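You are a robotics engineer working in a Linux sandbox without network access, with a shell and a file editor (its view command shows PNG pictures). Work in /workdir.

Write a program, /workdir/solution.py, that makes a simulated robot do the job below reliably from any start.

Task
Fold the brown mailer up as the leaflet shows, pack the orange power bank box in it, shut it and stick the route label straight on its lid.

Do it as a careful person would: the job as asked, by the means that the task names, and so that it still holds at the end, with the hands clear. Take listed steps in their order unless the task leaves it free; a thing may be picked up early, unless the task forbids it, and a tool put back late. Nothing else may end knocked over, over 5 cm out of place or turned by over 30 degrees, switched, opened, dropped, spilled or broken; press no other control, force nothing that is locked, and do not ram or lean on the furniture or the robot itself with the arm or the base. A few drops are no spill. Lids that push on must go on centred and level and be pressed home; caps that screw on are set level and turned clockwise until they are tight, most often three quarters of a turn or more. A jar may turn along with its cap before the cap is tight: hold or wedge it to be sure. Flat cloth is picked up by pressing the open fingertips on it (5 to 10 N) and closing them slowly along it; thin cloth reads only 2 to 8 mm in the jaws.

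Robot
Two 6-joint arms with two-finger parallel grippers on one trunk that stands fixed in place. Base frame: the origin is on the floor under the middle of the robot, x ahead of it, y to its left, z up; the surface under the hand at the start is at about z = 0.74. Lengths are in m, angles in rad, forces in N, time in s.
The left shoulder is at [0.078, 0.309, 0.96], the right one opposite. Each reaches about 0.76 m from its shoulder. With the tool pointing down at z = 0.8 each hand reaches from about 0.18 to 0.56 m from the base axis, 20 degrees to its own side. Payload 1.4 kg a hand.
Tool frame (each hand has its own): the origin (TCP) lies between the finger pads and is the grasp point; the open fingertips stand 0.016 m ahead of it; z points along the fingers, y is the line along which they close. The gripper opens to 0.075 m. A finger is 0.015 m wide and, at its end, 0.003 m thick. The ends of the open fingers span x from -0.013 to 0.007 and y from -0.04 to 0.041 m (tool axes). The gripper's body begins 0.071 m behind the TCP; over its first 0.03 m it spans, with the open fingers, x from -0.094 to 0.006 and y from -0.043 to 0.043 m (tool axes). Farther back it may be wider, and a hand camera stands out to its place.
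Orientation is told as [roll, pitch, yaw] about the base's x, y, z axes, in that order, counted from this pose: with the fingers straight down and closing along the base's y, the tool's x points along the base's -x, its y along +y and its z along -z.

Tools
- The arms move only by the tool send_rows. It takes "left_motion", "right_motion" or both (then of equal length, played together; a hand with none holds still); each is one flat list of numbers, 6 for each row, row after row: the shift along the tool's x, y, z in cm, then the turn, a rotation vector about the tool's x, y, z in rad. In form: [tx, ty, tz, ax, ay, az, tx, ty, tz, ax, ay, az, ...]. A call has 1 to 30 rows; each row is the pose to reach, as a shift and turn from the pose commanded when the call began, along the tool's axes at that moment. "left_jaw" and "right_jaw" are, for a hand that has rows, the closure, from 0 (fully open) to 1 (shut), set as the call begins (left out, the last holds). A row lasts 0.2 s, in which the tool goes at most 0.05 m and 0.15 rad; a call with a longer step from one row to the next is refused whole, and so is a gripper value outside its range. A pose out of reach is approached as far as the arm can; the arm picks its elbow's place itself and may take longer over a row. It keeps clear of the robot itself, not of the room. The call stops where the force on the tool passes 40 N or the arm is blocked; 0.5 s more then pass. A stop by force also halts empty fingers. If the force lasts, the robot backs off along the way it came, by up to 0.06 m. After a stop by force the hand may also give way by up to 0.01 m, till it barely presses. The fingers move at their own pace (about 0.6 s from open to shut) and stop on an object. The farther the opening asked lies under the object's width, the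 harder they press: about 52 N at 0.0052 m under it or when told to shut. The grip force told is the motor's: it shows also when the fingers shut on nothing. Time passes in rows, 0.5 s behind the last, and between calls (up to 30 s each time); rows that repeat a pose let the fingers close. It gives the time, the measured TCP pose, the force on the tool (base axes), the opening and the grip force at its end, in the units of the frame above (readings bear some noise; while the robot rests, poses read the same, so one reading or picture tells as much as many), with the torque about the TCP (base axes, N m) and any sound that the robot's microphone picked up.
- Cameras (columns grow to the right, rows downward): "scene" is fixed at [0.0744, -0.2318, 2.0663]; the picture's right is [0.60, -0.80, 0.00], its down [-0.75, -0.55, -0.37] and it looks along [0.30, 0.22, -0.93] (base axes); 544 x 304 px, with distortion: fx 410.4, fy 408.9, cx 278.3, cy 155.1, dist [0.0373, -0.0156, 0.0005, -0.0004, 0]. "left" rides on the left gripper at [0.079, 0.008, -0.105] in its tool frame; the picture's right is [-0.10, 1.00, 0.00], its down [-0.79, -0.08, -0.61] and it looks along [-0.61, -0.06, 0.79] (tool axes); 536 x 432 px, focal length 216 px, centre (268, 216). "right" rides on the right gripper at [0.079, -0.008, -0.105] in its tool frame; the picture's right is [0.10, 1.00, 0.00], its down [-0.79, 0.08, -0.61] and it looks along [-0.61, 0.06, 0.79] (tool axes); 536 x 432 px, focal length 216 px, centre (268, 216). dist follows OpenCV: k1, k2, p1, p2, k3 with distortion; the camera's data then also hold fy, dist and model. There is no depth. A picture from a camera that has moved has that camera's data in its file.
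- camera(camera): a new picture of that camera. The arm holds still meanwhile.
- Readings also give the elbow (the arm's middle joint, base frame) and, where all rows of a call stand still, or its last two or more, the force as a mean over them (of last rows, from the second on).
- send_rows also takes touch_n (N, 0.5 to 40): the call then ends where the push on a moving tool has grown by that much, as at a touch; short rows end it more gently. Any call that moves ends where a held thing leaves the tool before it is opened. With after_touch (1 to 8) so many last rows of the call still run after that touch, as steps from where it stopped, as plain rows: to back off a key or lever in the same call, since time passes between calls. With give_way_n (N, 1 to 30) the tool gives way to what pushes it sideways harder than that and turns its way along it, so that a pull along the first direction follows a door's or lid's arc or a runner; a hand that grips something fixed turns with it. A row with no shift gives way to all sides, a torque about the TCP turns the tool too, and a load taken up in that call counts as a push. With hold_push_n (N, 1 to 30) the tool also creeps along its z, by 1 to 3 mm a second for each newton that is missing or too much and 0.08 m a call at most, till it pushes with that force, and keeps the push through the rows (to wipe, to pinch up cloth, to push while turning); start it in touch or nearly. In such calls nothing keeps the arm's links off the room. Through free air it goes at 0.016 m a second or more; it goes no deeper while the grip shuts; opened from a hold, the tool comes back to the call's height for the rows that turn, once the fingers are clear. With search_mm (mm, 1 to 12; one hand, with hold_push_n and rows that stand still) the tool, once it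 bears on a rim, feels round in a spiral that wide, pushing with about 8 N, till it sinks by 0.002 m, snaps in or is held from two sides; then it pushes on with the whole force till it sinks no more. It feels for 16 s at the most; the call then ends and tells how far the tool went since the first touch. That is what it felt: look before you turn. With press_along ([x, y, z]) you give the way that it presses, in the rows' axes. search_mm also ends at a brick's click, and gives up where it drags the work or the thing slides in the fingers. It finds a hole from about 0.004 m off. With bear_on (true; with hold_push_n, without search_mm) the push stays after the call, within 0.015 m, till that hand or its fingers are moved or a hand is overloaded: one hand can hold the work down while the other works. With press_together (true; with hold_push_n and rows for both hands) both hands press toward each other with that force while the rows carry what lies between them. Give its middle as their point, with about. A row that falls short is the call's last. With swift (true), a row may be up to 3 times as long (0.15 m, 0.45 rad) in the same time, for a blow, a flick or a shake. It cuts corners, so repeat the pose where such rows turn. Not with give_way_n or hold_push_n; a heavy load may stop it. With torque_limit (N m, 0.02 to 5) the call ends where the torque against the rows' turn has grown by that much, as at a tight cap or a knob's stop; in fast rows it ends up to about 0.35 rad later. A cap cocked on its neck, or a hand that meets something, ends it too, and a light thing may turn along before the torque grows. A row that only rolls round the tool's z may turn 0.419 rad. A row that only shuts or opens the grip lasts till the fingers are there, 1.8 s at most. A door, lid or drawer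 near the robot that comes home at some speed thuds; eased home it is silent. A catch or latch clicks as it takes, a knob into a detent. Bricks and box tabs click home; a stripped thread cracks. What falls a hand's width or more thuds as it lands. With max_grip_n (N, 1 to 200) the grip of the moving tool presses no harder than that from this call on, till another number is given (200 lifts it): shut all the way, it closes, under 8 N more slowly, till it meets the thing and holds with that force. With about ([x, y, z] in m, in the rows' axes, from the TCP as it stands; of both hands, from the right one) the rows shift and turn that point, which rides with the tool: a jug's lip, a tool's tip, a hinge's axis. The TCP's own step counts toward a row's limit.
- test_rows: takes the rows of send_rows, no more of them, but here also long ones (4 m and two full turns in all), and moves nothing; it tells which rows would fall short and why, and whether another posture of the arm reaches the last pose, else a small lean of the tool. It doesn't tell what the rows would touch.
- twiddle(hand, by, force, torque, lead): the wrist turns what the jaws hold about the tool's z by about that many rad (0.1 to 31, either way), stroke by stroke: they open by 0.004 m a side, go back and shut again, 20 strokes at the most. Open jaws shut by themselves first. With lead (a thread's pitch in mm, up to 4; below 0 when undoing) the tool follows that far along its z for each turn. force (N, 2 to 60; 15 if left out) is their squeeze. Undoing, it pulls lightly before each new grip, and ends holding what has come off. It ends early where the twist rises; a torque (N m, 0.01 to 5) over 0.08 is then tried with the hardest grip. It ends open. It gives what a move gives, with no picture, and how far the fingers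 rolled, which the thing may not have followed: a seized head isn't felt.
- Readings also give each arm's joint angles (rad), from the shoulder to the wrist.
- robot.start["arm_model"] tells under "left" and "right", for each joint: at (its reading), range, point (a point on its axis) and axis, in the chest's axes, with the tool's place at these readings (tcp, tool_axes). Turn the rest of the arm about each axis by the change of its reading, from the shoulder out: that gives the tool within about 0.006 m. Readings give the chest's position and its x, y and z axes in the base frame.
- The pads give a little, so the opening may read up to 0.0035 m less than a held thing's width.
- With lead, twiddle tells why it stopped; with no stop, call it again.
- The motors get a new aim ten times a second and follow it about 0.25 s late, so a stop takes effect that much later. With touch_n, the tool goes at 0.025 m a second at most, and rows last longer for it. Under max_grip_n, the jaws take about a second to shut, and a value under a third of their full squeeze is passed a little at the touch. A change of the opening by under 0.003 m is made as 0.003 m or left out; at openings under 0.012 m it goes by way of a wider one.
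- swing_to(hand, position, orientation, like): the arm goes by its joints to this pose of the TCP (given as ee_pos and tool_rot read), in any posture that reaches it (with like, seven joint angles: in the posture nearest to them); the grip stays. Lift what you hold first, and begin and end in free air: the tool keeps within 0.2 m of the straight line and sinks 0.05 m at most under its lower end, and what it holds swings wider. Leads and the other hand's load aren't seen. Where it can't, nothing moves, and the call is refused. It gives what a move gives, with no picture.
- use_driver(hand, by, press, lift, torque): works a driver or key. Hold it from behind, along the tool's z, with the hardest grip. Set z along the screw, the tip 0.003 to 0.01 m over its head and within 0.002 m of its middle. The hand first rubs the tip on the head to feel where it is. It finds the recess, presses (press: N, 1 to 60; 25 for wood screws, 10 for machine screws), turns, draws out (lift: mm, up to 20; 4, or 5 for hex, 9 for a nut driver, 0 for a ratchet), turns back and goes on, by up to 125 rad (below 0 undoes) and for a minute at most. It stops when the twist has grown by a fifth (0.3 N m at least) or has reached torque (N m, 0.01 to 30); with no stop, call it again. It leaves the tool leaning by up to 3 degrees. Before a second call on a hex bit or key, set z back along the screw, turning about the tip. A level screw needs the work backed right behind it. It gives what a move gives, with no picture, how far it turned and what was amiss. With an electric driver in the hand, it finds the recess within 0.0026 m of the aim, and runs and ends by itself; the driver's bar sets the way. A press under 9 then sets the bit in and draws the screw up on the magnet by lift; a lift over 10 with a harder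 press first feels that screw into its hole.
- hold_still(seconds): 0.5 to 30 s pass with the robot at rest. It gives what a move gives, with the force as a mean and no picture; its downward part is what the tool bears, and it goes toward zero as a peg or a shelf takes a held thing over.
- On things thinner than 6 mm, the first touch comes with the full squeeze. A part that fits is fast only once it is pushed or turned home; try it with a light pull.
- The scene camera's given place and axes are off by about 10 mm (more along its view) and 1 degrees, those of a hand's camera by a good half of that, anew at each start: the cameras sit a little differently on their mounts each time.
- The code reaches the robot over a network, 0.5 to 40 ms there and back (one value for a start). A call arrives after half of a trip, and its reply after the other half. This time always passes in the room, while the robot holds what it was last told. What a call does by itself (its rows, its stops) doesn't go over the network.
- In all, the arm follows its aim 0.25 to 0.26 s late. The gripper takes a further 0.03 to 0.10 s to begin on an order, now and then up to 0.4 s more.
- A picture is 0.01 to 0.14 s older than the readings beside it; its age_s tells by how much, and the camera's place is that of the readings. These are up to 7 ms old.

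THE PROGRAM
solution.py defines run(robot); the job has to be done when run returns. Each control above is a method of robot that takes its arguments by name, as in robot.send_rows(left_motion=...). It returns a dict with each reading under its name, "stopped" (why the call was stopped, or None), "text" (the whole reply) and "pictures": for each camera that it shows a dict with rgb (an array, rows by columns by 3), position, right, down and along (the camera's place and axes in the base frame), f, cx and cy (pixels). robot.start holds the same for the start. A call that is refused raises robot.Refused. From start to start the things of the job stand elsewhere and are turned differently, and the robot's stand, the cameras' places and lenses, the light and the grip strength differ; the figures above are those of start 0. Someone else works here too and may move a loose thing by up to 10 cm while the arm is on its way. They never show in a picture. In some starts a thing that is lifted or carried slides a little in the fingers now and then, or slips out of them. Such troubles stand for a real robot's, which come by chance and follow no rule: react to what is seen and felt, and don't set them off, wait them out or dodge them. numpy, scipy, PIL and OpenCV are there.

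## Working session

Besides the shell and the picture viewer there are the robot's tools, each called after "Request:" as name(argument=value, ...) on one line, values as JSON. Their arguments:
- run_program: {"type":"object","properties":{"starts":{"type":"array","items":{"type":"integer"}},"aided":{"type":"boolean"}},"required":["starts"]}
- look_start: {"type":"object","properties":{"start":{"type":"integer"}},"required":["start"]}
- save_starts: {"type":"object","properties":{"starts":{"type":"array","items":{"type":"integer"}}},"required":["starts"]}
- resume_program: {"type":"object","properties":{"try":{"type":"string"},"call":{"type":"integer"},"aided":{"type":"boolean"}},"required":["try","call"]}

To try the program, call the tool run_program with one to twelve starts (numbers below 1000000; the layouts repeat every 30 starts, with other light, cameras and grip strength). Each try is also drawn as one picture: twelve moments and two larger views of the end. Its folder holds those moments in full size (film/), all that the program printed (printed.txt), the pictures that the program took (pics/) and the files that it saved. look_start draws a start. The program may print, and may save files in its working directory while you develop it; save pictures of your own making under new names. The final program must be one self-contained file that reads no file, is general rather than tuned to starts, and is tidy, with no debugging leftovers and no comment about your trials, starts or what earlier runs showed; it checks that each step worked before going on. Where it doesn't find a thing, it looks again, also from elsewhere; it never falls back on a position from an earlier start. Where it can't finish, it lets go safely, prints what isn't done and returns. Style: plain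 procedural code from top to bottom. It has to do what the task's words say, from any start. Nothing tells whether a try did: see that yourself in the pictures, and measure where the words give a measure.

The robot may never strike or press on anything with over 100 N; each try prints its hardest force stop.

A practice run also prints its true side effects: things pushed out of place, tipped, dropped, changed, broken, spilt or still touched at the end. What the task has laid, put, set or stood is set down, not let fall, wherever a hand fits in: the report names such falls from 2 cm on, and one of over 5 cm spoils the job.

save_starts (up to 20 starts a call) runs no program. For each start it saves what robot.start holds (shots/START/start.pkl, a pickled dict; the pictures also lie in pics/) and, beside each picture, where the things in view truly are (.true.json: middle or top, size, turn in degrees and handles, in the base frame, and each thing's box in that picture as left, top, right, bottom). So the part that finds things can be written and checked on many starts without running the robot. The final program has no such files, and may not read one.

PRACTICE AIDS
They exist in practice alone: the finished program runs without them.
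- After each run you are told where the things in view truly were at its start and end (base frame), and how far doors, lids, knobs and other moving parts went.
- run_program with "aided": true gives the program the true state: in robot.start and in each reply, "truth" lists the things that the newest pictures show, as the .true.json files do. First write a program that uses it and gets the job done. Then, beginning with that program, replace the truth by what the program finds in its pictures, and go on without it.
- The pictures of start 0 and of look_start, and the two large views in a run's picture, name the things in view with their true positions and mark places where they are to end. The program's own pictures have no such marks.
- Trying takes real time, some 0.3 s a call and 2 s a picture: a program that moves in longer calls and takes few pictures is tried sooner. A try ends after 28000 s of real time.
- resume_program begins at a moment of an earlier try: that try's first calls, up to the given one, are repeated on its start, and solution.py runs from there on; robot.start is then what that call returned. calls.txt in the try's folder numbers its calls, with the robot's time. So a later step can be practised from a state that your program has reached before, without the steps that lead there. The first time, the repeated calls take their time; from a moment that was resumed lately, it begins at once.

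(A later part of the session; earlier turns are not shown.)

```bash
cd /workdir; cat src/a_geometry.py src/b_arm.py
```

```text
"""Fold the mailer, pack the power bank in it, shut it and stick the label on its lid.

Lengths are in mm and forces in N. Joint angles are in rad, all other angles in degrees.
"""
import functools
import itertools
import re
from types import SimpleNamespace

import cv2
import numpy as np
from scipy.ndimage import map_coordinates
from scipy.optimize import least_squares
from scipy.sparse import csr_matrix
from scipy.sparse.csgraph import dijkstra
from scipy.spatial.transform import Rotation

HANDS = ('left', 'right')
OTHER = {'left': 'right', 'right': 'left'}
TABLE = 740.0
X, Y, Z = np.eye(3)

# What the program knows about the robot and the room; run() fills it in.
S = SimpleNamespace()


class Failed(Exception):
    """A step did not work."""


# ---------------------------------------------------------------- geometry

def cos(degrees):
    return np.cos(np.radians(degrees))


def sin(degrees):
    return np.sin(np.radians(degrees))


def tan(degrees):
    return np.tan(np.radians(degrees))


def unit(v):
    return np.asarray(v, float) / np.linalg.norm(v, axis=-1, keepdims=True)


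def wrap(degrees, period=360):
    return (degrees + period / 2) % period - period / 2


def from_rotvec(v):
    return Rotation.from_rotvec(v).as_matrix()


def to_rotvec(R):
    return Rotation.from_matrix(R).as_rotvec()


def spin(axis, radians):
    """Rotation matrices about a unit axis, for one angle or many."""
    K = np.array([[0, -axis[2], axis[1]], [axis[2], 0, -axis[0]], [-axis[1], axis[0], 0]])
    a = np.asarray(radians, float)[..., None, None]
    return np.eye(3) + np.sin(a) * K + (1 - np.cos(a)) * (K @ K)


def turn(axis, degrees):
    return spin(axis, np.radians(degrees))


def pose(p, R=np.eye(3)):
    p = np.asarray(p, float)
    T = np.zeros(np.broadcast_shapes(p.shape[:-1], R.shape[:-2]) + (4, 4))
    T[..., :3, :3], T[..., :3, 3], T[..., 3, 3] = R, p, 1
    return T


def on_table(x, y, yaw):
    return pose(np.stack(np.broadcast_arrays(x, y, TABLE), -1), turn(Z, yaw))


def yaw_of(T):
    return np.degrees(np.arctan2(T[1, 0], T[0, 0]))


def inverse(T):
    return np.linalg.inv(T)


def apply(T, points):
    return np.asarray(points, float) @ np.swapaxes(T[..., :3, :3], -1, -2) + (
        T[..., None, :3, 3] if np.ndim(points) > 1 else T[..., :3, 3])


def rotated(R, v):
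    return (R @ v[..., None])[..., 0]


def nudged(T, twist):
    """T shifted and turned about its own origin, along the base axes."""
    return pose(T[:3, 3] + twist[:3], from_rotvec(twist[3:]) @ T[:3, :3])


def difference(A, B):
    """The twist that nudges B into A."""
    return np.r_[A[:3, 3] - B[:3, 3], to_rotvec(A[:3, :3] @ B[:3, :3].T)]


def pointing(fingers, camera_side, roll=0):
    """Tool axes from the way the fingers point and the side that the camera is on, before a roll."""
    z = unit(fingers)
    y = unit(np.cross(z, camera_side))
    y = y * cos(roll) + np.cross(z, y) * sin(roll)
    return np.stack(np.broadcast_arrays(np.cross(y, z), y, z), -1)


def mix(a, b, share):
    return a + (b - a) * share


# ---------------------------------------------------------------- the mailer's shape
# Mailer frame: origin under the middle of its base, x to its right, y toward the lid.
# A name ending in + or - is the panel on the +x or -x side.

CARD = 3.0


def both_sides(half):
    return half + [(-x, y) for x, y in reversed(half) if x]


def list_panels():
    """Each panel: its parent, a point on its crease, the way it points when flat, its outline."""
    panels = {
        'base': (None, (0, 0), (0, 1), both_sides([(88.2, -51.5), (88.2, 51.5)])),
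        'front': ('base', (0, -51.5), (0, -1),
                  both_sides([(0, -100.5), (7.5, -103.5), (11, -111.2), (85, -111.2), (85, -51.5)])),
        'back': ('base', (0, 51.5), (0, 1), both_sides([(85, 51.5), (85, 110.5)])),
        'lid': ('back', (0, 110.5), (0, 1), both_sides([(76.8, 110.5), (76.8, 210.2)])),
        'tuck': ('lid', (0, 210.2), (0, 1),
                 both_sides([(72.3, 210.2), (72.3, 243), (69.5, 253), (61.5, 261), (50, 264.3)])),
    }
    ear = [(85, 54.8), (128, 54.8), (132.3, 59), (132.3, 93.5), (107.5, 108), (85, 108.8)]
    for mark, s in (('+', 1), ('-', -1)):
        for name, parent, crease, outline in (
                ('front ear', 'front', (85, -81.8), [(x, -y) for x, y in reversed(ear)]),
                ('back ear', 'back', (85, 81.8), ear),
                ('outer', 'base', (88.2, 0), [(88.2, -53.3), (147.2, -53.3), (147.2, 53.3), (88.2, 53.3)]),
                ('top', 'outer' + mark, (147.2, 0), [(147.2, -49.3), (154, -49.3), (154, 49.3), (147.2, 49.3)]),
                ('inner', 'top' + mark, (154, 0), [(154, -49), (210.8, -46.3), (210.8, -10), (213.8, -8),
                                                   (213.8, 8), (210.8, 10), (210.8, 46.3), (154, 49)]),
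                ('wing', 'lid', (76.8, 171), [(76.8, 112.5), (85, 114.5), (94.5, 118.8), (103, 124.8), (112, 134),
                                              (120, 145), (126.7, 156), (126.7, 186.5), (76.8, 204.2)])):
            panels[name + mark] = (parent, (s * crease[0], crease[1]), (s, 0), [(s * x, y) for x, y in outline[::s]])
    return panels


PANELS = list_panels()
NAMES = list(PANELS)
CREASE = {name: np.array([*panel[1], CARD / 2]) for name, panel in PANELS.items()}
OUTWARD = {name: np.array([*panel[2], 0.0]) for name, panel in PANELS.items()}
CREASE_FRAME = {name: pose(CREASE[name], np.array([out, np.cross(Z, out), Z]).T) for name, out in OUTWARD.items()}
OUTLINE = {name: np.array([(x, y, CARD / 2) for x, y in panel[3]]) for name, panel in PANELS.items()}
MIDDLE = {name: pose((points.min(0) + points.max(0)) / 2) for name, points in OUTLINE.items()}
HALF = {name: (np.ptp(points, axis=0) + CARD * Z) / 2 for name, points in OUTLINE.items()}
FLAT = {name: 0.0 for name in NAMES[1:]}
SIGN = {'+': 1, '-': -1}
OPPOSITE = {'+': '-', '-': '+'}


def mailer(box, folds):
    """The mailer at a pose with its creases at some angles, and each panel's way from the flat blank to its place."""
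    poses = {'base': box}
    for name in NAMES[1:]:
        poses[name] = poses[PANELS[name][0]] @ hinge(name, folds[name])
    return SimpleNamespace(box=box, folds=folds, poses=poses)


@functools.lru_cache(2000)
def hinge(name, degrees):
    R = turn(np.cross(OUTWARD[name], Z), degrees)
    return pose(CREASE[name] - R @ CREASE[name], R)


def folded(m, folds):
    return mailer(m.box, {**m.folds, **folds})


def moved(m, box):
    return mailer(box, m.folds)


def crease_frame(m, name):
    """At a panel's crease: x along the panel when flat, y along the crease, z the way it folds."""
    return m.poses[PANELS[name][0]] @ CREASE_FRAME[name]


def blocks_of(m, *kinds):
    """Thin blocks, each a pose and half sizes, for all panels or those of some kinds."""
    return [(m.poses[name] @ MIDDLE[name], HALF[name]) for name in NAMES if not kinds or name.rstrip('+-') in kinds]


def corners_of(m):
    return np.vstack([apply(m.poses[name], OUTLINE[name]) for name in NAMES])


# ---------------------------------------------------------------- the arms

SIDE = {'left': -1, 'right': 1}
FOOT = {hand: pose([60, -300 * SIDE[hand], 960]) for hand in HANDS}
JOINTS = [0, 1, 3, 4, 5, 6]
LOW = np.array([-2.58, -1.53, 0.04, -1.53, 0.04, -2.05])
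HIGH = np.array([3.01, 2.05, 2.85, 1.53, 3.10, 2.05])
LINKS = np.array([(20, 0, 0), (0, 0, 264), (-60, 0, 245), (0, 0, 74), (0, 0, 0), (44, 0, 166.3)])
STIFFNESS = np.array([80, 80, 80, 10, 10, 10]) * 1e3       # of the motors, N mm / rad
SAG = np.array([0, 1.3, 1.3, 10, 8, 10]) * 1e-6            # of the gears behind them, rad / (N mm)
BACKLASH = np.array([2, 1.5, 0.7, 1.3, 2.8, 1.7]) * 1e-3
FRICTION = np.array([6, 11, 12, 18, 16, 13]) * 1e-3        # how far a moving joint trails its aim
LOAD_FRICTION = np.array([0, 2, 1.2, 4.5, 3, 0]) * 1e-6    # and how much more under load, rad / (N mm)
DROOP = np.array([0, 0.5, 0.7, 0, 0, 0]) * 1e-6            # how far it rests below its aim, rad / (N mm)
DOWN = np.diag([-1.0, 1.0, -1.0])
TIP = np.array([0, 0, 16.0])
OPEN = 75.0


def chain(hand, q):
    """The tool's pose, the joints' axes and a point on each, for one posture or many."""
    s, foot = SIDE[hand], S.arm[hand].foot
    q = np.asarray(q, float) - [0, 0, 0, 0, np.pi / 2, 0]
    R, p = foot[:3, :3], np.broadcast_to(foot[:3, 3], q.shape[:-1] + (3,))
    axes, points = [], []
    for j, axis in enumerate((s * Z, Y, Y, Y, s * X, s * Z)):
        R = R @ spin(axis, q[..., j])
        axes.append(R @ axis)
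        points.append(p)
        p = p + R @ LINKS[j]
    return pose(p, R), np.stack(axes, -2), np.stack(points, -2)


def forward(hand, q):
    return chain(hand, q)[0]


def posture(hand, T):
    """Joint angles for tool poses; NaN where the arm is too short."""
    s, T = SIDE[hand], inverse(S.arm[hand].foot) @ T
    wrist = T[..., :3, 3] - T[..., :3, :3] @ LINKS[5]
    yaw = np.arctan2(wrist[..., 1], wrist[..., 0])
    R = spin(Z, -yaw) @ T[..., :3, :3]
    pitch = np.arctan2(R[..., 0, 2], R[..., 2, 2]) % (2 * np.pi)
    out = np.hypot(wrist[..., 0], wrist[..., 1]) - LINKS[0, 0] - LINKS[3, 2] * np.sin(pitch)
    up = wrist[..., 2] - LINKS[3, 2] * np.cos(pitch)
    upper, fore = np.linalg.norm(LINKS[1:3], axis=1)
    with np.errstate(invalid='ignore'):
        bend = np.arccos((out ** 2 + up ** 2 - upper ** 2 - fore ** 2) / (2 * upper * fore))
    shoulder = np.arctan2(out, up) - np.arctan2(fore * np.sin(bend), upper + fore * np.cos(bend))
    elbow = bend + np.arctan2(-LINKS[2, 0], LINKS[2, 2])
    return np.stack([s * yaw, shoulder, elbow, pitch - shoulder - elbow,
                     np.pi / 2 - s * np.arcsin(np.clip(R[..., 1, 2], -1, 1)),
                     s * np.arctan2(R[..., 1, 0], R[..., 1, 1])], -1)


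def told_pose(hand, q):
    """The pose that the robot reports, or must be told, for motor angles."""
    return FOOT[hand] @ inverse(S.arm[hand].foot) @ forward(hand, q)


def motor_angles(hand, told):
    return posture(hand, S.arm[hand].foot @ inverse(FOOT[hand]) @ told)


def joint_margin(q):
    """How far postures keep from the joints' ends, in rad; below 0 if out of reach."""
    return np.nan_to_num(np.minimum(q - LOW, HIGH - q), nan=-1).min(-1)


def load_torques(axes, points, place, force):
    return (axes * np.cross(place[..., None, :] - points, np.asarray(force, float)[..., None, :])).sum(-1)


def weight_torques(hand, q):
    T, axes, points = chain(hand, q)
    total = 0
    for weight, last_joint, place in ((11.8, 1, (points[..., 1, :] + points[..., 2, :]) / 2),
                                      (9.8, 2, (points[..., 2, :] + points[..., 3, :]) / 2),
                                      (4.9, 4, points[..., 4, :]), (7.8, 5, apply(T, [-35, 0, -100]))):
        total = total + load_torques(axes, points, place, -weight * Z) * (np.arange(6) <= last_joint)
    return total


def misreading(hand, q):
    """True joint angles less the motors' readings."""
    return S.arm[hand].zero + S.arm[hand].sag * weight_torques(hand, q)


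def trailing(hand, q, heading):
    """How far joints that turn one way or the other stay behind what they are told."""
    load = weight_torques(hand, q)
    return np.sign(heading) * (S.arm[hand].friction + LOAD_FRICTION * np.abs(load)) - DROOP * load


def tool_pose(hand):
    """Where the tool truly is."""
    arm = S.arm[hand]
    lag = arm.aim + arm.lead - arm.read
    strain = np.sign(lag) * BACKLASH + SAG * STIFFNESS * (lag - np.clip(lag, *trailing(hand, arm.read, [[-1], [1]])))
    return forward(hand, arm.read + misreading(hand, arm.read) - strain)


# ---------------------------------------------------------------- keeping clear

FINGER_BALLS = np.array([(0, 2, 11, 5.5), (-2, 3, -4, 8), (-14, 3, -6, 7), (-3, 5, -24, 11), (-26, 5, -24, 11),
                         (-4, 10, -45, 13), (-30, 10, -45, 13), (-56, 10, -48, 12), (-85, 10, -57, 12)], float)
PALM_BALLS = np.array([(x, y, -80, 19) for x in (-12, -46, -80) for y in (-25, 0, 25)] + [
    (-44, 0, -112, 34), (-44, 0, -145, 34), (-44, 0, -172, 38), (79, 0, -105, 18), (45, 0, -118, 13),
    (15, 0, -115, 13)], float)

NO_LOAD = np.zeros((0, 4))

TRUNK = [(pose([0, 0, 600]), np.array([168, 480, 262])), (pose([-50, 0, 1000]), np.array([110, 130, 400])),
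         (pose([60, 300, 900]), np.array([66, 66, 110])), (pose([60, -300, 900]), np.array([66, 66, 110]))]


def arm_balls(hand, q, gap):
    """Centres and radii of balls that cover fingers, palm, camera and arm. The two fingertips come first."""
    T, axes, points = chain(hand, q)
    fingers = [(x, s * (y + gap / 2), z, r) for x, y, z, r in FINGER_BALLS for s in (1, -1)]
    balls = np.vstack([fingers, PALM_BALLS, S.arm[hand].load])
    elbow, wrist = points[..., 2:3, :], points[..., 3:4, :]
    forearm = elbow + (wrist - elbow) * np.linspace(0, 1, 6)[:, None]
    motor = points[..., 4:5, :] + SIDE[hand] * axes[..., 4:5, :] * np.array([[-70], [39]])
    return np.concatenate([apply(T, balls[:, :3]), motor, forearm], -2), np.r_[balls[:, 3], 40, 29, [38] * 6]


def balls_now(hand):
    return arm_balls(hand, S.arm[hand].q, S.arm[hand].gap)


def gap_to_blocks(balls, blocks):
    """For each posture, the least distance from the balls to any of the blocks."""
    centres, radii = balls
    if not blocks:
        return np.full(centres.shape[:-2], 1e3)
    poses, halves = (np.array(part) for part in zip(*blocks))
    axes = poses[:, :3, :3].transpose(1, 2, 0).reshape(3, -1)
    origins = np.einsum('bi,bij->jb', poses[:, :3, 3], poses[:, :3, :3])
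    beyond = np.abs((centres @ axes).reshape(*centres.shape[:-1], 3, -1) - origins) - halves.T
    distance = np.sqrt((np.maximum(beyond, 0) ** 2).sum(-2)) + np.minimum(beyond.max(-2), 0)
    return (distance.min(-1) - radii).min(-1)


def gap_to_balls(balls, others):
    a, b = balls[0], np.swapaxes(others[0], -1, -2)
    distance = np.sqrt(np.abs((a * a).sum(-1)[..., None] + (b * b).sum(-2)[..., None, :] - 2 * a @ b))
    return (distance - balls[1][:, None] - others[1]).min((-1, -2))


def gap_to_table(balls):
    return (balls[0][..., 2] - balls[1]).min(-1) - TABLE


def gap_to_trunk(balls):
    return gap_to_blocks(balls, TRUNK)
```

```bash
cd /workdir; cat src/c_motion.py
```

```text
# ---------------------------------------------------------------- moving

def way(p, R, tip=TIP, push=(0, 0, 0)):
    """A waypoint: the tool's point `tip` lies at p, its axes are R, and it bears on things with `push`."""
    return SimpleNamespace(p=np.array(p, float), R=R, tip=np.array(tip, float), push=np.array(push, float))


def placed(frame, ways):
    """Waypoints given in a frame, in the base frame."""
    R = frame[..., :3, :3]
    return [way(frame[..., :3, 3] + rotated(R, w.p), R @ w.R, w.tip, rotated(R, w.push)) for w in ways]


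def shifted(w, by=0, back=0):
    """A waypoint without its push, shifted, and drawn back along the fingers."""
    return way(w.p + by - back * w.R[..., 2], w.R, w.tip)


def way_now(hand):
    T = forward(hand, S.arm[hand].q)
    return way(apply(T, TIP), T[:3, :3])


def pose_of(w):
    return pose(w.p - rotated(w.R, w.tip), w.R)


def take_readings(reply):
    for hand in HANDS:
        arm = S.arm[hand]
        R = Rotation.from_euler('xyz', reply[hand + '_tool_rot']).as_matrix() @ DOWN
        arm.read = motor_angles(hand, pose(np.array(reply[hand + '_ee_pos']) * 1e3, R))
        if not np.abs(arm.read - np.array(reply[hand + '_joint angles'])[JOINTS]).max() < 0.004:
            arm.read = np.array(reply[hand + '_joint angles'])[JOINTS]
        arm.gap, arm.squeeze = reply[hand + '_finger_gap'] * 1e3, reply[hand + '_finger_force']
    S.clicks += 'click' in reply['text']


def restart_from_readings(hand, command=None):
    """Plan on from where the arm is; `command` is the pose that it was last told, if not that same one."""
    arm = S.arm[hand]
    arm.command = told_pose(hand, arm.read) if command is None else command
    arm.aim, arm.lead = arm.read, np.nan_to_num(motor_angles(hand, arm.command) - arm.read)
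    arm.q, arm.push, arm.extra = arm.read + misreading(hand, arm.read), np.zeros(3), 0


def send(aims, jaws=None, **options):
    """Run the motors through lists of aims, leading each joint by the lag that its friction causes."""
    poses, sources = {hand: [S.arm[hand].command] for hand in aims}, []
    for k in range(len(next(iter(aims.values())))):
        steps = {}
        for hand in aims:
            arm, change = S.arm[hand], aims[hand][k] - S.arm[hand].aim
            arm.aim = aims[hand][k]
            arm.lead = np.where(np.abs(change) > 3e-4, trailing(hand, arm.aim, change) + np.sign(change) * BACKLASH, arm.lead)
            steps[hand] = difference(told_pose(hand, np.clip(arm.aim + arm.lead, LOW, HIGH)), poses[hand][-1])
        rows = 1 + int(max(max(np.linalg.norm(d[:3]) / 48, np.linalg.norm(d[3:]) / 0.145) for d in steps.values()))
        sources += [k] * rows
        for hand, step in steps.items():
            poses[hand] += [nudged(poses[hand][-1], step * (i + 1) / rows) for i in range(rows)]
    for first in range(0, len(sources), 30):
        call = dict(options)
        for hand in aims:
            batch = inverse(S.arm[hand].command) @ np.array(poses[hand][1:][first:first + 30])
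            S.arm[hand].command = poses[hand][1:][first:first + 30][-1]
            call[hand + '_motion'] = np.c_[batch[:, :3, 3] / 10, to_rotvec(batch[:, :3, :3])].ravel().tolist()
            if hand in (jaws or {}):
                call[hand + '_jaw'] = float(1 - jaws[hand] / OPEN)
        reply = S.robot.send_rows(**call)
        take_readings(reply)
        if reply['stopped'] or 'out of reach' in reply['text']:
            halted = HANDS if reply['stopped'] else aims
            for hand in halted:
                S.arm[hand].command, S.arm[hand].lost = told_pose(hand, S.arm[hand].read), True
            cut = re.search(r'row (\d+).*held thing left', reply['stopped'] or '')
            if cut and not any(S.arm[hand].busy and f'({hand} hand)' in reply['stopped'] for hand in HANDS):
                for hand in HANDS:
                    if hand not in aims and S.arm[hand].busy:
                        send({hand: [S.arm[hand].aim]})
                return send({hand: aims[hand][sources[first + int(cut[1]) - 1]:] for hand in aims}, jaws, **options)
            for hand in halted:
                restart_from_readings(hand)
            raise Failed(reply['stopped'] or 'the arm fell short of a pose')


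def motor_aims(hand, q, tip=TIP, push=(0, 0, 0)):
    """What the motors must read for the arm to take postures and push there."""
    T, axes, points = chain(hand, q)
    return q - misreading(hand, q) + load_torques(axes, points, apply(T, tip), push) * (1 / STIFFNESS + SAG)


def move(ways, speed=100, jaws=None, insist=False, **options):
    """Move one or both hands in straight lines through lists of waypoints; speed is in mm a second.

    With `insist`, the hands go on making up for what drive() has found them to lack.
    """
    for hand in ways:
        S.arm[hand].extra = S.arm[hand].extra * insist
    aims = {hand: [] for hand in ways}
    state = {hand: (S.arm[hand].q, S.arm[hand].push) for hand in ways}
    for i in range(max(map(len, ways.values()))):
        legs, rows = {}, 1
        for hand in ways:
            w, (q, push) = ways[hand][min(i, len(ways[hand]) - 1)], state[hand]
            begin = forward(hand, q) @ pose(w.tip)
            step = difference(pose(w.p, w.R), begin)
            legs[hand] = (w, begin, step, push)
            rows = max(rows, np.linalg.norm(step[:3]) / (0.2 * speed), np.linalg.norm(step[3:]) / 0.08,
                       np.linalg.norm(w.push - push) / 4)
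        shares = np.linspace(0, 1, int(np.ceil(rows - 1e-3)) + 1)[1:]
        for hand, (w, begin, step, push) in legs.items():
            q = posture(hand, np.array([nudged(begin, step * t) for t in shares]) @ pose(-w.tip))
            if joint_margin(q).min() < -0.03:
                raise Failed(f'the {hand} hand cannot reach {np.round(w.p)}')
            aims[hand] += list(motor_aims(hand, q, w.tip, push + (w.push - push) * shares[:, None]) + S.arm[hand].extra)
            state[hand] = (q[-1], w.push)
    for hand in ways:
        S.arm[hand].q, S.arm[hand].push = state[hand]
    send(aims, jaws, **options)


def drive(ways, most=20, speed=60):
    """Go through waypoints against a springy load, making up after each for what an arm lacks, by `most` mm at most."""
    for step in zip(*ways.values()):
        move({hand: [w] for hand, w in zip(ways, step)}, speed, insist=True)
        for hand, w in zip(ways, step):
            arm = S.arm[hand]
            extra = arm.extra + 0.8 * (arm.q - posture(hand, tool_pose(hand)))
            arm.extra = extra * min(1, most / max(np.linalg.norm(apply(forward(hand, arm.q + extra), w.tip) - w.p), 1))


def set_jaws(hand, gap, force=None):
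    options = {} if force is None else {'max_grip_n': force}
    send({hand: [S.arm[hand].aim]}, {hand: gap}, **options)


def wait(seconds):
    take_readings(S.robot.hold_still(seconds=seconds))


def settle(hand):
    """In free air, take out what the arm still lacks to its aim."""
    arm = S.arm[hand]
    for _ in range(2):
        lacking = arm.aim - arm.read
        if np.linalg.norm(apply(forward(hand, arm.aim), TIP) - apply(forward(hand, arm.read), TIP)) < 1.5:
            return
        lag, overshot = arm.lead + lacking, (lacking * arm.lead < 0) & (np.abs(lacking) > 0.003)
        arm.lead = np.where(lacking * arm.lead > 0, lag, np.where(overshot, 2 * trailing(hand, arm.aim, 0) - lag, arm.lead))
        send({hand: [arm.aim]})


def clearance(hand, q, gap, blocks):
    """How far postures keep from the table, the trunk, the other arm and the blocks."""
    balls = arm_balls(hand, q, gap)
    return np.minimum.reduce([gap_to_table(balls), gap_to_trunk(balls) - 10, gap_to_blocks(balls, blocks),
                              gap_to_balls(balls, balls_now(OTHER[hand])) - 8])


def joint_path(hand, corners, per_row=1):
    """Postures along straight lines in joint space, so many to a row."""
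    path = []
    for a, b in zip(corners, corners[1:]):
        probe = forward(hand, np.linspace(a, b, 9))
        length = np.linalg.norm(np.diff(probe[:, :3, 3], axis=0), axis=1).sum()
        rows = int(max(length / 38, np.linalg.norm(b - a) / 0.13)) + 1
        path += list(np.linspace(a, b, rows * per_row + 1)[1:])


def stopovers(hand, begin, goal, count):
    """Random postures above and behind those on the direct way between two."""
    random = np.random.default_rng(S.failures)
    T = forward(hand, begin + (goal - begin) * np.clip(random.uniform(-1, 2, (count, 1)), 0, 1))
    fingers, spread = T[:, :3, 2], random.uniform(0.1, 1, (count, 1))
    shift = spread * (Z * random.uniform(0, 300, (count, 1)) + random.normal(0, 50, (count, 3)))
    tilt = spread * (np.cross(Z, fingers) * random.random((count, 1)) + random.normal(0, 0.25, (count, 3)))
    q = posture(hand, pose(T[:, :3, 3] + shift - fingers * random.uniform(0, 90, (count, 1)), from_rotvec(tilt) @ T[:, :3, :3]))
    return q[joint_margin(q) > 0.05]


def free_path(hand, goal, gap, blocks):
    """A short path in joint space that keeps 25 mm clear, or near its two ends as far as they do."""
    ends = np.array([S.arm[hand].q, goal])
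    room, places = clearance(hand, ends, gap, blocks), forward(hand, ends)[:, :3, 3]

    def is_free(q, gain):
        away = np.linalg.norm(forward(hand, q)[:, None, :3, 3] - places, axis=-1)
        return clearance(hand, q, gap, blocks) >= np.minimum(25, (room - 2 + gain * away).min(1))

    for count, gain in ((100, 0.1), (200, 0.03), (400, 0)):
        nodes = stopovers(hand, *ends, count)
        nodes = np.vstack([ends, nodes[is_free(nodes, 2 * gain)]])
        cost = np.linalg.norm(nodes[:, None] - nodes, axis=-1) ** 1.2 + 0.4
        checked = set()
        for _ in range(400):
            lengths, toward = dijkstra(cost, indices=1, return_predecessors=True)
            if lengths[0] > 100:
                break
            route = [0]
            while route[-1] != 1:
                route.append(toward[route[-1]])
            for leg in set(zip(route, route[1:])) - checked:
                if is_free(joint_path(hand, nodes[list(leg)], 3), gain).all():
                    checked.add(leg)
                else:
                    cost[leg] = cost[leg[::-1]] = 1e3
            if checked >= set(zip(route, route[1:])):
                return joint_path(hand, nodes[route])
    raise Failed(f'the {hand} hand has no free way')


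def travel(hand, goal, gap=None):
    """Bring a hand through free air to a posture, and its jaws to an opening."""
    arm = S.arm[hand]
    if joint_margin(goal) < -0.03:
        raise Failed(f'the {hand} hand cannot reach its goal')
    path = free_path(hand, goal, max(arm.gap, gap or 0), obstacles() + blocks_of(S.mailer))
    arm.q, arm.push, arm.extra = goal, np.zeros(3), 0
    send({hand: list(motor_aims(hand, np.vstack([path, goal])))}, None if gap is None else {hand: gap})
    if arm.lost:
        command_anew(hand)


def command_anew(hand):
    """After a call that was cut short, make sure of the commanded pose again by naming one."""
    T = told_pose(hand, S.arm[hand].aim)
    take_readings(S.robot.swing_to(hand=hand, position=(T[:3, 3] / 1e3).tolist(), orientation=Rotation.from_matrix(
        T[:3, :3] @ DOWN).as_euler('xyz').tolist(), like=np.insert(S.arm[hand].aim, 2, 0).tolist()))
    restart_from_readings(hand, T)
    S.arm[hand].lost = False


def parking(hand):
    return posture(hand, pose([200, -500 * SIDE[hand], 990], pointing(-Z, [-1, SIDE[hand] * 0.6, 0])))


def park(hand, gap=None):
    if np.abs(S.arm[hand].q - parking(hand)).max() > 0.15:
        travel(hand, parking(hand), gap)


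def obstacles():
    return list(S.things.values())


# ---------------------------------------------------------------- planning

def ease(hand, ways, gap=0, blocks=(), other=None, at=None):
    """The room that a hand has along waypoints: in its joints, and to the trunk, things, blocks and the other arm.

    The fingertips may touch the table and the blocks, and the hand may come close to the thing that it is `at`.
    Waypoints may hold many variants; each gets its own number.
    """
    q = posture(hand, np.array(np.broadcast_arrays(*map(pose_of, ways))).reshape(len(ways), -1, 4, 4))
    aims = motor_aims(hand, q, TIP, np.array(np.broadcast_arrays(*[w.push for w in ways])).reshape(len(ways), -1, 3))
    balls, told = arm_balls(hand, q, gap), arm_balls(hand, aims, gap)
    body = (balls[0][..., 6:, :], balls[1][6:])
    rooms = [150 * joint_margin(q), 150 * joint_margin(aims), 50 * (q[..., 2] - 0.55), gap_to_trunk(told) - 8,
             gap_to_table(body) + 8, gap_to_blocks(body, blocks) + 8]
    rooms += [gap_to_blocks(balls, [block]) + (12 if name == at else -5) for name, block in S.things.items()]
    if other:
        rooms += [gap_to_balls(balls, other) - 8, gap_to_balls(told, other) - 16]
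    room = np.nan_to_num(np.min(np.broadcast_arrays(*rooms), 0), nan=-150)
    return room.min(0) - 2 * np.log(np.exp((room.min(0) - room) / 10).mean(0))


def balls_at(hand, w, gap):
    """Balls that cover an arm at a waypoint, both where it is and where it is told to be."""
    q = posture(hand, pose_of(w))
    centres, radii = arm_balls(hand, np.array([q, motor_aims(hand, q, w.tip, w.push)]), gap)
    return np.vstack(centres), np.tile(radii, 2)


def search(rooms, rounds=10, **options):
    """Pick the options that leave the most room. Each is a list of values, or a tuple: least, most liked and most.

    rooms(**options) gets a column of values for each option, and gives some rooms for each row; the least counts.
    """
    random = np.random.default_rng(S.failures)
    smooth = np.array([isinstance(option, tuple) for option in options.values()])
    liked = np.array([(o[1] - o[0]) / (o[2] - o[0]) if isinstance(o, tuple) else 0 for o in options.values()])

    def values(shares):
        return {name: mix(o[0], o[2], share) if isinstance(o, tuple) else np.array(o)[(share * len(o)).astype(int)]
                for (name, o), share in zip(options.items(), shares)}

    fresh, pool = random.random((120, len(options))), np.zeros((0, len(options) + 2))
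    fresh[:16, smooth] = liked[smooth]
    for _ in range(rounds):
        room = np.min(np.broadcast_arrays(*rooms(**values(fresh.T[..., None])), fresh[:, 0] + 25), 0)
        merit = np.minimum(room, 25) - 6 * np.abs(fresh - liked)[:, smooth].sum(1)
        pool = np.vstack([pool, np.c_[merit, room, fresh]])
        pool = pool[np.argsort(-pool[:, 0])[:14]]
        if pool[0, 0] > 24:
            break
        a, b, c = pool[random.integers([[6], [14], [14]], size=(3, 40)), 2:]
        fresh = np.where(smooth, np.clip(a + 0.6 * (b - c) + random.normal(0, 0.04, a.shape), 0, 1), a)
    return SimpleNamespace(room=pool[0, 1], merit=pool[0, 0], options=values(pool[0, 2:]))


def best_hand(planner, m):
    """The hand for which planner(m, hand) gives the better plan, and that plan."""
    return max(((hand, planner(m, hand)) for hand in HANDS), key=lambda choice: choice[1].merit)


def agreed(plan):
    """A plan's options, if it leaves enough room."""
    if plan.room < -6:
        raise Failed('there is no room for the hand')
    return plan.options
```

```bash
cd /workdir; cat src/d_vision.py src/e_room.py
```

```text
# ---------------------------------------------------------------- pictures

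def lens_pose(picture):
    u, _, vt = np.linalg.svd(np.array([picture['right'], picture['down'], picture['along']]).T)
    return pose(np.array(picture['position']) * 1e3, u @ vt)


def view_of(picture, camera, T):
    return SimpleNamespace(camera=camera, T=T, guess=T, rgb=np.asarray(picture['rgb'], np.float32),
                           focal=np.array([picture['f'], picture.get('fy', picture['f'])]),
                           centre=np.array([picture['cx'], picture['cy']]) - 0.5,
                           dist=np.array(picture.get('dist', [0.0] * 5)))


def look(camera):
    """Take a picture; it comes with the best guess of where the camera was."""
    picture = S.robot.camera(camera=camera)['pictures'][camera]
    if camera == 'scene':
        return view_of(picture, camera, S.scene)
    arm = S.arm[camera]
    read = motor_angles(camera, lens_pose(picture) @ inverse(arm.given_mount))
    if np.abs(read - arm.read).max() < 0.08:
        arm.read = read
    return view_of(picture, camera, tool_pose(camera) @ arm.mount)


def project(view, points):
    """Pixels and depths of points."""
    local = (points - view.T[:3, 3]) @ view.T[:3, :3]
    depth = np.maximum(local[..., 2], np.maximum(np.abs(local[..., :2]).max(-1) / 3, 1e-3))
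    x, y = local[..., 0] / depth, local[..., 1] / depth
    if view.dist.any():
        k1, k2, p1, p2, k3 = view.dist
        r = np.minimum(x * x + y * y, 1)
        grow = 1 + r * (k1 + r * (k2 + r * k3))
        x, y = x * grow + 2 * p1 * x * y + p2 * (r + 2 * x * x), y * grow + p1 * (r + 2 * y * y) + 2 * p2 * x * y
    return np.stack([x, y], -1) * view.focal + view.centre, local[..., 2]


def pixel_size(view, frame):
    return np.linalg.norm(view.T[:3, 3] - frame[:3, 3]) / view.focal[0]


def sample(image, pixels):
    """Values at pixels, in between them too; 0 outside the picture."""
    where = [pixels[..., 1], pixels[..., 0]]
    if image.ndim == 2:
        return map_coordinates(image, where, order=1)
    return np.stack([map_coordinates(image[..., k], where, order=1) for k in range(image.shape[2])], -1)


def blurred(image, pixels):
    return cv2.GaussianBlur(image.astype(np.float32), (0, 0), pixels)


def is_card(rgb):
    r, g, b = np.moveaxis(rgb + 1, -1, 0)
    return (r > 1.08 * g) & (r < 1.68 * g) & (g > 1.33 * b) & (r > 40)


def is_table(rgb):
    r, g, b = np.moveaxis(rgb + 1, -1, 0)
    return (g > 1.35 * r) & (b > 1.2 * r) & (b < 1.45 * g) & (g > 22)


def orangeness(rgb):
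    return np.clip((rgb[..., 0] - 1.25 * rgb[..., 1] - 12) / 22, 0, 1)


def whiteness(rgb):
    return np.clip((rgb.min(-1) - 90) / 70, 0, 1)


def search_outline(view, frame, outline, inside, outside, stages):
    """Shift and turn a frame, level, till its outline best parts `inside` from `outside`; and how well, up to 1.

    outline(frame) gives points and their outward directions in the picture.
    Each stage is how far to shift and in what steps, then the same for the turn.
    """
    for reach, step, turns, turn_step in stages:
        blur = max(0.5, 0.4 * step / pixel_size(view, frame))
        within, without = blurred(inside, blur), blurred(outside, blur)
        shifts = np.arange(-reach, reach + step / 2, step)
        grid = np.stack(np.meshgrid(shifts, shifts, [0]), -1).reshape(-1, 1, 3)
        begin, best = frame, -1
        for yaw in np.arange(-turns, turns + turn_step / 2, turn_step):
            turned = nudged(begin, np.r_[0, 0, 0, Z * np.radians(yaw)])
            points, outward = outline(turned)
            pixels, margin = project(view, points + grid)[0], outward * (0.6 + 1.5 * blur)
            scores = (sample(within, pixels - margin) * sample(without, pixels + margin)).sum(1) / max(len(points), 1)
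            if scores.max() > best:
                best, frame = scores.max(), nudged(turned, np.r_[grid[scores.argmax(), 0], 0, 0, 0])
    return frame, best


def block_outline(view, T, half, count=60):
    corners = apply(T, np.array(list(itertools.product((-1, 1), repeat=3))) * half)
    ring = corners[cv2.convexHull(project(view, corners)[0].astype(np.float32), returnPoints=False).ravel()]
    sides = np.roll(ring, -1, 0) - ring
    ends = np.cumsum(np.linalg.norm(sides, axis=1))
    places = np.interp((np.arange(count) + 0.5) / count * ends[-1], np.r_[0, ends], np.arange(len(ring) + 1))
    side = places.astype(int)
    points = ring[side] + sides[side] * (places - side)[:, None]
    along = project(view, points + unit(sides[side]))[0] - project(view, points)[0]
    return points, unit(along + 1e-9)[:, ::-1] * [1, -1]


# ---------------------------------------------------------------- seeing the mailer

def list_edges():
    """Points along the panels' edges on the flat blank, their outward normals and their panels."""
    points, normals, owners = [], [], []
    for index, outline in enumerate(OUTLINE.values()):
        for a, b in zip(outline, np.roll(outline, -1, 0)):
            length = np.linalg.norm(b - a)
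            if length > 7.5:
                for t in np.linspace(3 / length, 1 - 3 / length, int(length / 4)):
                    points.append(a + (b - a) * t)
                    normals.append(np.cross(b - a, Z) / length)
                    owners.append(index)
    return np.array(points), np.array(normals), np.array(owners)


def draw_blank():
    """A map of the flat blank, a pixel a millimetre, that tells the panel at each place."""
    plan = np.full((560, 560), -1, np.int16)
    for index, outline in enumerate(OUTLINE.values()):
        cv2.fillPoly(plan, [np.round((outline[:, :2] + 279.5) * 16).astype(np.int32)], index, shift=4)
    return plan


def list_carriers():
    """carriers[i, j] tells whether the crease of panel j moves panel i."""
    carriers = np.eye(len(NAMES), dtype=bool)
    for i, name in enumerate(NAMES[1:], 1):
        carriers[i] |= carriers[NAMES.index(PANELS[name][0])]
    return carriers


EDGE_POINTS, EDGE_NORMALS, EDGE_OWNERS = list_edges()
PLAN = draw_blank()
CARRIERS = list_carriers()


def first_hits(poses, eye, points):
    """Along rays from the eye through points: the first panel met (or -1), and how far away it is."""
    rays = unit(points - eye)
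    local = inverse(poses)
    origins = local[:, :3, :3] @ eye + local[:, :3, 3]
    directions = rays @ np.swapaxes(local[:, :3, :3], 1, 2)
    reach = (CARD / 2 - origins[:, 2:]) / (directions[..., 2] + 1e-9)
    places = np.clip(origins[:, None, :2] + directions[..., :2] * reach[..., None] + 280, 0, 559).astype(int)
    reach[(PLAN[places[..., 1], places[..., 0]] != np.arange(len(poses))[:, None]) | (reach < 0)] = np.inf
    return np.where(np.isfinite(reach.min(0)), reach.argmin(0), -1), reach.min(0)


def visible_edges(view, m, chosen=slice(None)):
    """The edge points that a view shows: place, panel, pixel, outward direction, and if no panel is behind them."""
    poses, eye, owners = np.array(list(m.poses.values())), view.T[:3, 3], EDGE_OWNERS[chosen]
    R = poses[owners, :3, :3]
    points = np.einsum('nij,nj->ni', R, EDGE_POINTS[chosen]) + poses[owners, :3, 3]
    normals, faces = np.einsum('nij,nj->ni', R, EDGE_NORMALS[chosen]), R[:, :, 2]
    facing, tangents = ((eye - points) * faces).sum(1), np.cross(normals, faces)
    points = points - faces * (np.sign(facing * ((eye - points) * normals).sum(1)) * CARD / 2)[:, None]
    across = unit(np.cross(tangents, points - eye))
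    across *= np.sign((across * normals).sum(1))[:, None]
    pixels, depth = project(view, points)
    distance = np.linalg.norm(points - eye, axis=1)
    _, nearest = first_hits(poses, eye, points)
    behind, beyond = first_hits(poses, eye, points + across * np.maximum(4, 3 * depth / view.focal[0])[:, None])
    outward = unit(project(view, points + tangents)[0] - pixels + 1e-9)[:, ::-1] * [1, -1]
    outward *= np.sign((outward * (project(view, points + across)[0] - pixels)).sum(1))[:, None]
    size = np.array(view.rgb.shape[1::-1])
    keep = (depth > 30) & (nearest > distance - 8) & (pixels > 2).all(1) & (pixels < size - 3).all(1)
    keep &= (behind < 0) | (beyond > distance + 10)
    return SimpleNamespace(points=points[keep], owners=owners[keep], pixels=pixels[keep], outward=outward[keep],
                           clear=behind[keep] < 0)


def measure_edges(view, edges, reach):
    """How far outward of each edge point, in pixels, the card ends; and how much that can be trusted.

    An edge against the table counts fully. One against anything else counts a little, and only from close by.
    """
    offsets = np.arange(-reach - 3, reach + 3.01, 0.5)
    colours = sample(view.rgb, edges.pixels[:, None] + edges.outward[:, None] * offsets[:, None])
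    card, n = is_card(colours[:, :-12]), np.arange(len(colours))
    warmth, shade = colours[..., 0] - 0.8 * colours[..., 1], np.log(colours + 12)
    outer = (warmth[:, 4:-8] - warmth[:, 8:-4]) / 8
    inner = np.abs(shade[:, 4:-8] - shade[:, 8:-4]).mean(-1) / 0.1
    misses, trust = np.zeros(len(n)), np.zeros(len(n))
    for step, fitting, worth in ((inner, card & (reach < 5) & (view.camera != 'scene'), 0.1),
                                 (outer, card & is_table(colours[:, 12:]) & edges.clear[:, None], 1)):
        k = (step * fitting / (1 + (offsets[6:-6] / reach) ** 2))[:, 1:-1].argmax(1) + 1
        a, b, c = step[n, k - 1], step[n, k], step[n, k + 1]
        found = fitting[n, k] & (b > 1)
        misses[found] = (offsets[k + 6] + 0.25 * np.clip((a - c) / np.minimum(a - 2 * b + c, -1e-6), -2, 2))[found]
        trust[found] = worth
    return misses, trust


def edge_rates(view, edges, m):
    """How the edges move outward in the picture with the camera's twist, and with the mailer's twist and creases."""
    here = edges.points
    gradient = np.stack([((project(view, here + 0.1 * axis)[0] - edges.pixels) * edges.outward).sum(1) / 0.1
                         for axis in (X, Y, Z)], -1)
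    camera = -np.c_[gradient, np.cross(here - view.T[:3, 3], gradient)]
    whole = np.c_[gradient, np.cross(here - m.box[:3, 3], gradient)]
    creases = [np.cross(here - apply(T, CREASE[name]), gradient) @ T[:3, :3] @ np.cross(OUTWARD[name], Z)
               for name, T in m.poses.items()]
    return camera, np.c_[whole, (np.radians(creases).T * CARRIERS[edges.owners])[:, 1:]]


def spreads(mm, degrees):
    return np.maximum(np.r_[np.broadcast_to(mm, 3), np.radians(np.broadcast_to(degrees, 3))], 1e-5)


def varied(m, x):
    """The mailer with its pose and its creases changed by the numbers in x."""
    return mailer(nudged(m.box, x[:6]), {name: m.folds[name] + change for name, change in zip(NAMES[1:], x[6:])})


def fit_mailer(views, m, spread, camera_spreads, reaches, begin=0):
    """Fit the mailer's pose, its creases and the cameras' poses to the edges in some views.

    The spreads say how far each may be from what is given. The views' poses are changed in place.
    """
    shared, spread = len(spread), np.hstack([spread, *camera_spreads])
    x = np.hstack([np.zeros(shared) + begin] + [difference(view.T, view.guess) for view in views])
    for reach in reaches:
        now, rates, misses, trusts = varied(m, x), [], [], []
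        for i, view in enumerate(views):
            edges = visible_edges(view, now)
            miss, trust = measure_edges(view, edges, reach / 2 + 1 if view.camera == 'scene' else reach)
            rate = np.zeros((len(miss), len(x)))
            rate[:, shared + 6 * i:shared + 6 * i + 6], rate[:, :shared] = edge_rates(view, edges, now)
            rates.append(rate)
            misses.append(miss)
            trusts.append(trust)
        J, miss, trust, step = np.vstack(rates), np.concatenate(misses), np.concatenate(trusts), np.zeros(len(x))
        for scale in (reach / 2, reach / 3, reach / 5, reach / 6):
            weight = 0.5 * trust / (1 + ((miss - J @ step) / scale) ** 2) / max(1, reach / 4) ** 2
            information = (J.T * weight) @ J + np.diag(spread ** -2.0)
            step = np.linalg.solve(information, J.T @ (weight * miss) - x / spread ** 2)
        x += step
        for i, view in enumerate(views):
            view.T = nudged(view.guess, x[shared + 6 * i:shared + 6 * i + 6])
    good = np.abs(miss - J @ step)[trust == 1] < 0.8
    return SimpleNamespace(mailer=varied(m, x), changes=x[:shared], count=good.sum(), share=good.sum() / max(len(good), 1),
                           covariance=np.linalg.inv(information))


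def search_mailer(view, m, stages):
    """Where on the table a view shows the mailer, folded as it is given."""
    def outline(box):
        edges = visible_edges(view, moved(m, box), slice(None, None, 3))
        return edges.points[edges.clear], edges.outward[edges.clear]

    card = is_card(view.rgb)
    return search_outline(view, m.box, outline, card, is_table(view.rgb) + 0.3 * ~card, stages)


def silhouette(view, m, scale=1):
    """Where in a view, shrunk by a scale, the mailer would be."""
    pixels, depth = project(view, corners_of(m))
    pixels, first = np.round(((pixels + 0.5) / scale - 0.5) * 16).astype(np.int32), 0
    mask = np.zeros(np.array(view.rgb.shape[:2]) // scale, np.uint8)
    for outline in OUTLINE.values():
        own, first = slice(first, first + len(outline)), first + len(outline)
        if depth[own].min() > 5:
            cv2.fillPoly(mask, [pixels[own]], 1, shift=4)
    return mask


def shrunk(mask, pixels):
    return cv2.erode(mask.astype(np.uint8), np.ones((2 * pixels + 1,) * 2))


def cover(view, m):
    """How much more card than table, in square mm, a view shows where the mailer would be."""
    return cv2.sumElems(view.evidence * silhouette(view, m, 2))[0]


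def misfit(view, m):
    """The share of the mailer's place in a view that shows table."""
    inside = shrunk(silhouette(view, m), 1 + int(3 / pixel_size(view, m.box))) > 0
    table, card = is_table(view.rgb[inside]).sum(), is_card(view.rgb[inside]).sum()
    return table / (table + card + 100)


def edge_support(view, m, index):
    """The same for the edges that one crease moves, by how many of them the view shows."""
    edges = visible_edges(view, m, CARRIERS[EDGE_OWNERS, index])
    profile = sample(view.shade, edges.pixels[:, None] + edges.outward[:, None] * np.arange(-3, 4)[:, None])
    steps = np.abs(profile[:, 2:] - profile[:, :-2]).max(1)
    return 25 * ((np.minimum(steps / 0.2, 1) - 0.45) * is_card(sample(view.rgb, edges.pixels - 4 * edges.outward))).sum()


def mailer_spread(shift, turn_by, folds, slack=0.3):
    """How far the mailer, lying on the table, and its creases may be from what is expected."""
    return np.r_[spreads([shift, shift, 0.3], [0.2, 0.2, turn_by]), [folds.get(name, slack) for name in NAMES[1:]]]


def track_mailer(views, m, spread):
    """Find the mailer near where it is expected: first roughly, a number at a time, then by its edges."""
    for view in views:
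        evidence = shrunk(is_card(view.rgb), 1).astype(np.float32) - shrunk(is_table(view.rgb), 1)
        view.evidence = cv2.resize(evidence, np.array(evidence.shape[::-1]) // 2, interpolation=cv2.INTER_AREA)
        view.evidence *= (2 * min(pixel_size(view, m.box), 2.5)) ** 2
        view.shade = np.log(blurred(view.rgb[..., 0], 0.7) + 12)

    def scan(x, i, reach, count, close_views=()):
        def merit(x):
            now = varied(m, x)
            return (sum(cover(view, now) for view in views) - 60 * ((x / spread) ** 2).sum()
                    + sum(edge_support(view, now, i - 5) for view in close_views))
        return max((x + t * np.diag(spread)[i] for t in np.linspace(-reach, reach, count)), key=merit)

    x, loose = np.zeros(len(spread)), np.flatnonzero(spread > np.r_[spreads(2, 1), [4] * len(FLAT)])
    cameras = [spreads(1, 0.04) if view.camera == 'scene' else spreads(1.3, 0.3) for view in views]
    for reach, count in ((2.5, 11), (1.5, 9), (1, 9), (0.4, 5)):
        for i in loose:
            x = scan(x, i, reach, count)
    x = fit_mailer(views, m, spread, cameras, (12, 9, 6, 5), x).changes
    for i in loose[loose > 5]:
        x = scan(x, i, 3, 25, [view for view in views if view.camera != 'scene'])
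    return fit_mailer(views, m, spread, cameras, (4, 4, 3), x)


# ---------------------------------------------------------------- seeing the other things
# Label frame: origin in its middle, y from the end that stands out of the feeder to the other.
# Leaflet frame: origin in the middle of its foot, y toward its back.

BANK = np.array([55, 25, 15.0])
LABEL = np.array([30, 37, 0.0])
FEEDER = np.array([60, 59, 37.5])
FEEDER_AT = pose([0, 46, -37.5])
LEAFLET = np.array([210, 164, 8.0])
LEAFLET_AT = pose([0, 0, 0], turn(X, 56)) @ pose([0, 164, -8])
GRID = np.stack(np.meshgrid(np.arange(100, 1000, 4.0), np.arange(-700, 900, 4.0), [TABLE], indexing='ij'), -1)[:, :, 0]


def largest_part(mask):
    _, parts, stats, _ = cv2.connectedComponentsWithStats(mask.astype(np.uint8))
    return (parts == 1 + stats[1:, cv2.CC_STAT_AREA].argmax()) if len(stats) > 1 else mask


def find_table(view):
    """Where on the grid the table is."""
    bare = cv2.morphologyEx(is_table(sample(view.rgb, project(view, GRID)[0])).astype(np.uint8), cv2.MORPH_OPEN, np.ones((3, 3)))
    bare = largest_part(cv2.dilate(bare, np.ones((1, 61)))) & (bare > 0)
    if bare.sum() < 10000:
        return None
    low, high = np.percentile(GRID[bare], [0.3, 99.7], axis=0)
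    return ((GRID >= low) & (GRID <= high)).all(-1)


def within_table(points):
    """How far points lie inside the table's edges."""
    low, high = S.edges
    return np.minimum(points[..., :2] - low, high - points[..., :2]).min(-1)


def find_leaflet(view):
    def outline(frame):
        points, outward = block_outline(view, frame @ LEAFLET_AT @ pose(8 * Z), LEAFLET * [1, 1, 0], 100)
        low = points[:, 2] < TABLE + 90
        return points[low], outward[low]

    frame, score = search_outline(view, on_table(720, 80, -90), outline, whiteness(view.rgb) * ~is_card(view.rgb),
                                  is_table(view.rgb), [(300, 15, 24, 4), (16, 4, 4, 1)])
    return frame if score > 0.3 else None


def find_bank(view, near=None):
    """The pose of the power bank box where it lies flat: on the table, or about where it is expected.

    Under glare it is as pale as the card, so away from the mailer and the leaflet any warm colour counts.
    """
    taken = cv2.dilate(silhouette(view, S.mailer), np.ones((5, 5)))
    for T, half in [S.things[name] for name in ('leaflet', 'feeder') if name in S.things]:
        cv2.fillConvexPoly(taken, project(view, block_outline(view, T, half + 8)[0])[0].astype(np.int32), 1)
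    red, blue = view.rgb[..., 0], view.rgb[..., 2]
    warm = np.clip((red - 1.25 * blue - 20) / 25, 0, 1) * (taken == 0)
    orange = cv2.morphologyEx(np.maximum(orangeness(view.rgb), warm), cv2.MORPH_CLOSE, np.ones((3, 3)))
    if near is None:
        spot = cv2.boxFilter(sample(orange, project(view, GRID + 25 * Z)[0]) * shrunk(S.table, 5), -1, (21, 21))
        near, stages = pose(GRID.reshape(-1, 3)[spot.argmax()] + 15 * Z), [(42, 7, 90, 10)]
    else:
        stages = [(24, 4, 18, 6)]
    frame, score = search_outline(view, near, lambda T: block_outline(view, T, BANK), orange, 1 - orange,
                                  stages + [(6, 2, 8, 2), (2, 0.5, 2, 0.5)])
    return frame if score > 0.4 else None


def find_label(view, near, stages):
    """The label's pose, about where it is expected."""
    light = np.clip(view.rgb[..., 2] / max(np.percentile(sample(view.rgb[..., 2], project(
        view, apply(near, np.random.default_rng(0).uniform(-LABEL, LABEL, (200, 3))))[0]), 90), 120), 0, 1)
    white = np.clip((light - 0.5) / 0.35, 0, 1)
    frame, score = search_outline(view, near, lambda T: block_outline(view, T, LABEL), white, 1 - white, stages)
    return frame if score > 0.3 else None


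def find_feeder(view):
    """The pose of the label on its feeder."""
    white = whiteness(view.rgb) * ~is_card(view.rgb)
    dark = (view.rgb.max(-1) < 150) & ~is_table(view.rgb) & ~is_card(view.rgb)
    top = project(view, GRID + 75 * Z)[0]
    spot = np.minimum(cv2.boxFilter(sample(white, top), -1, (15, 15)), 1.5 * cv2.boxFilter(
        sample(dark.astype(np.float32), top), -1, (41, 41))) * cv2.erode(S.table.astype(np.uint8), np.ones((9, 9)))
    around = cv2.boxFilter(sample(is_table(view.rgb).astype(np.float32), top), -1, (71, 71))
    near = pose(GRID.reshape(-1, 3)[(spot * around ** 2).argmax()] + 75 * Z, turn(Z, -90))
    near, score = search_outline(view, near, lambda T: block_outline(view, T @ FEEDER_AT, FEEDER), dark,
                                 is_table(view.rgb), [(24, 6, 180, 6), (6, 2, 4, 2)])
    return find_label(view, near, [(21, 3, 9, 3), (3, 1, 3, 1)]) if score > 0.25 else None


def find_blank(view):
    box, score = search_mailer(view, mailer(on_table(420, 80, 0), FLAT), [(270, 15, 180, 6), (12, 4, 4, 1)])
    return box if score > 0.3 else None
```

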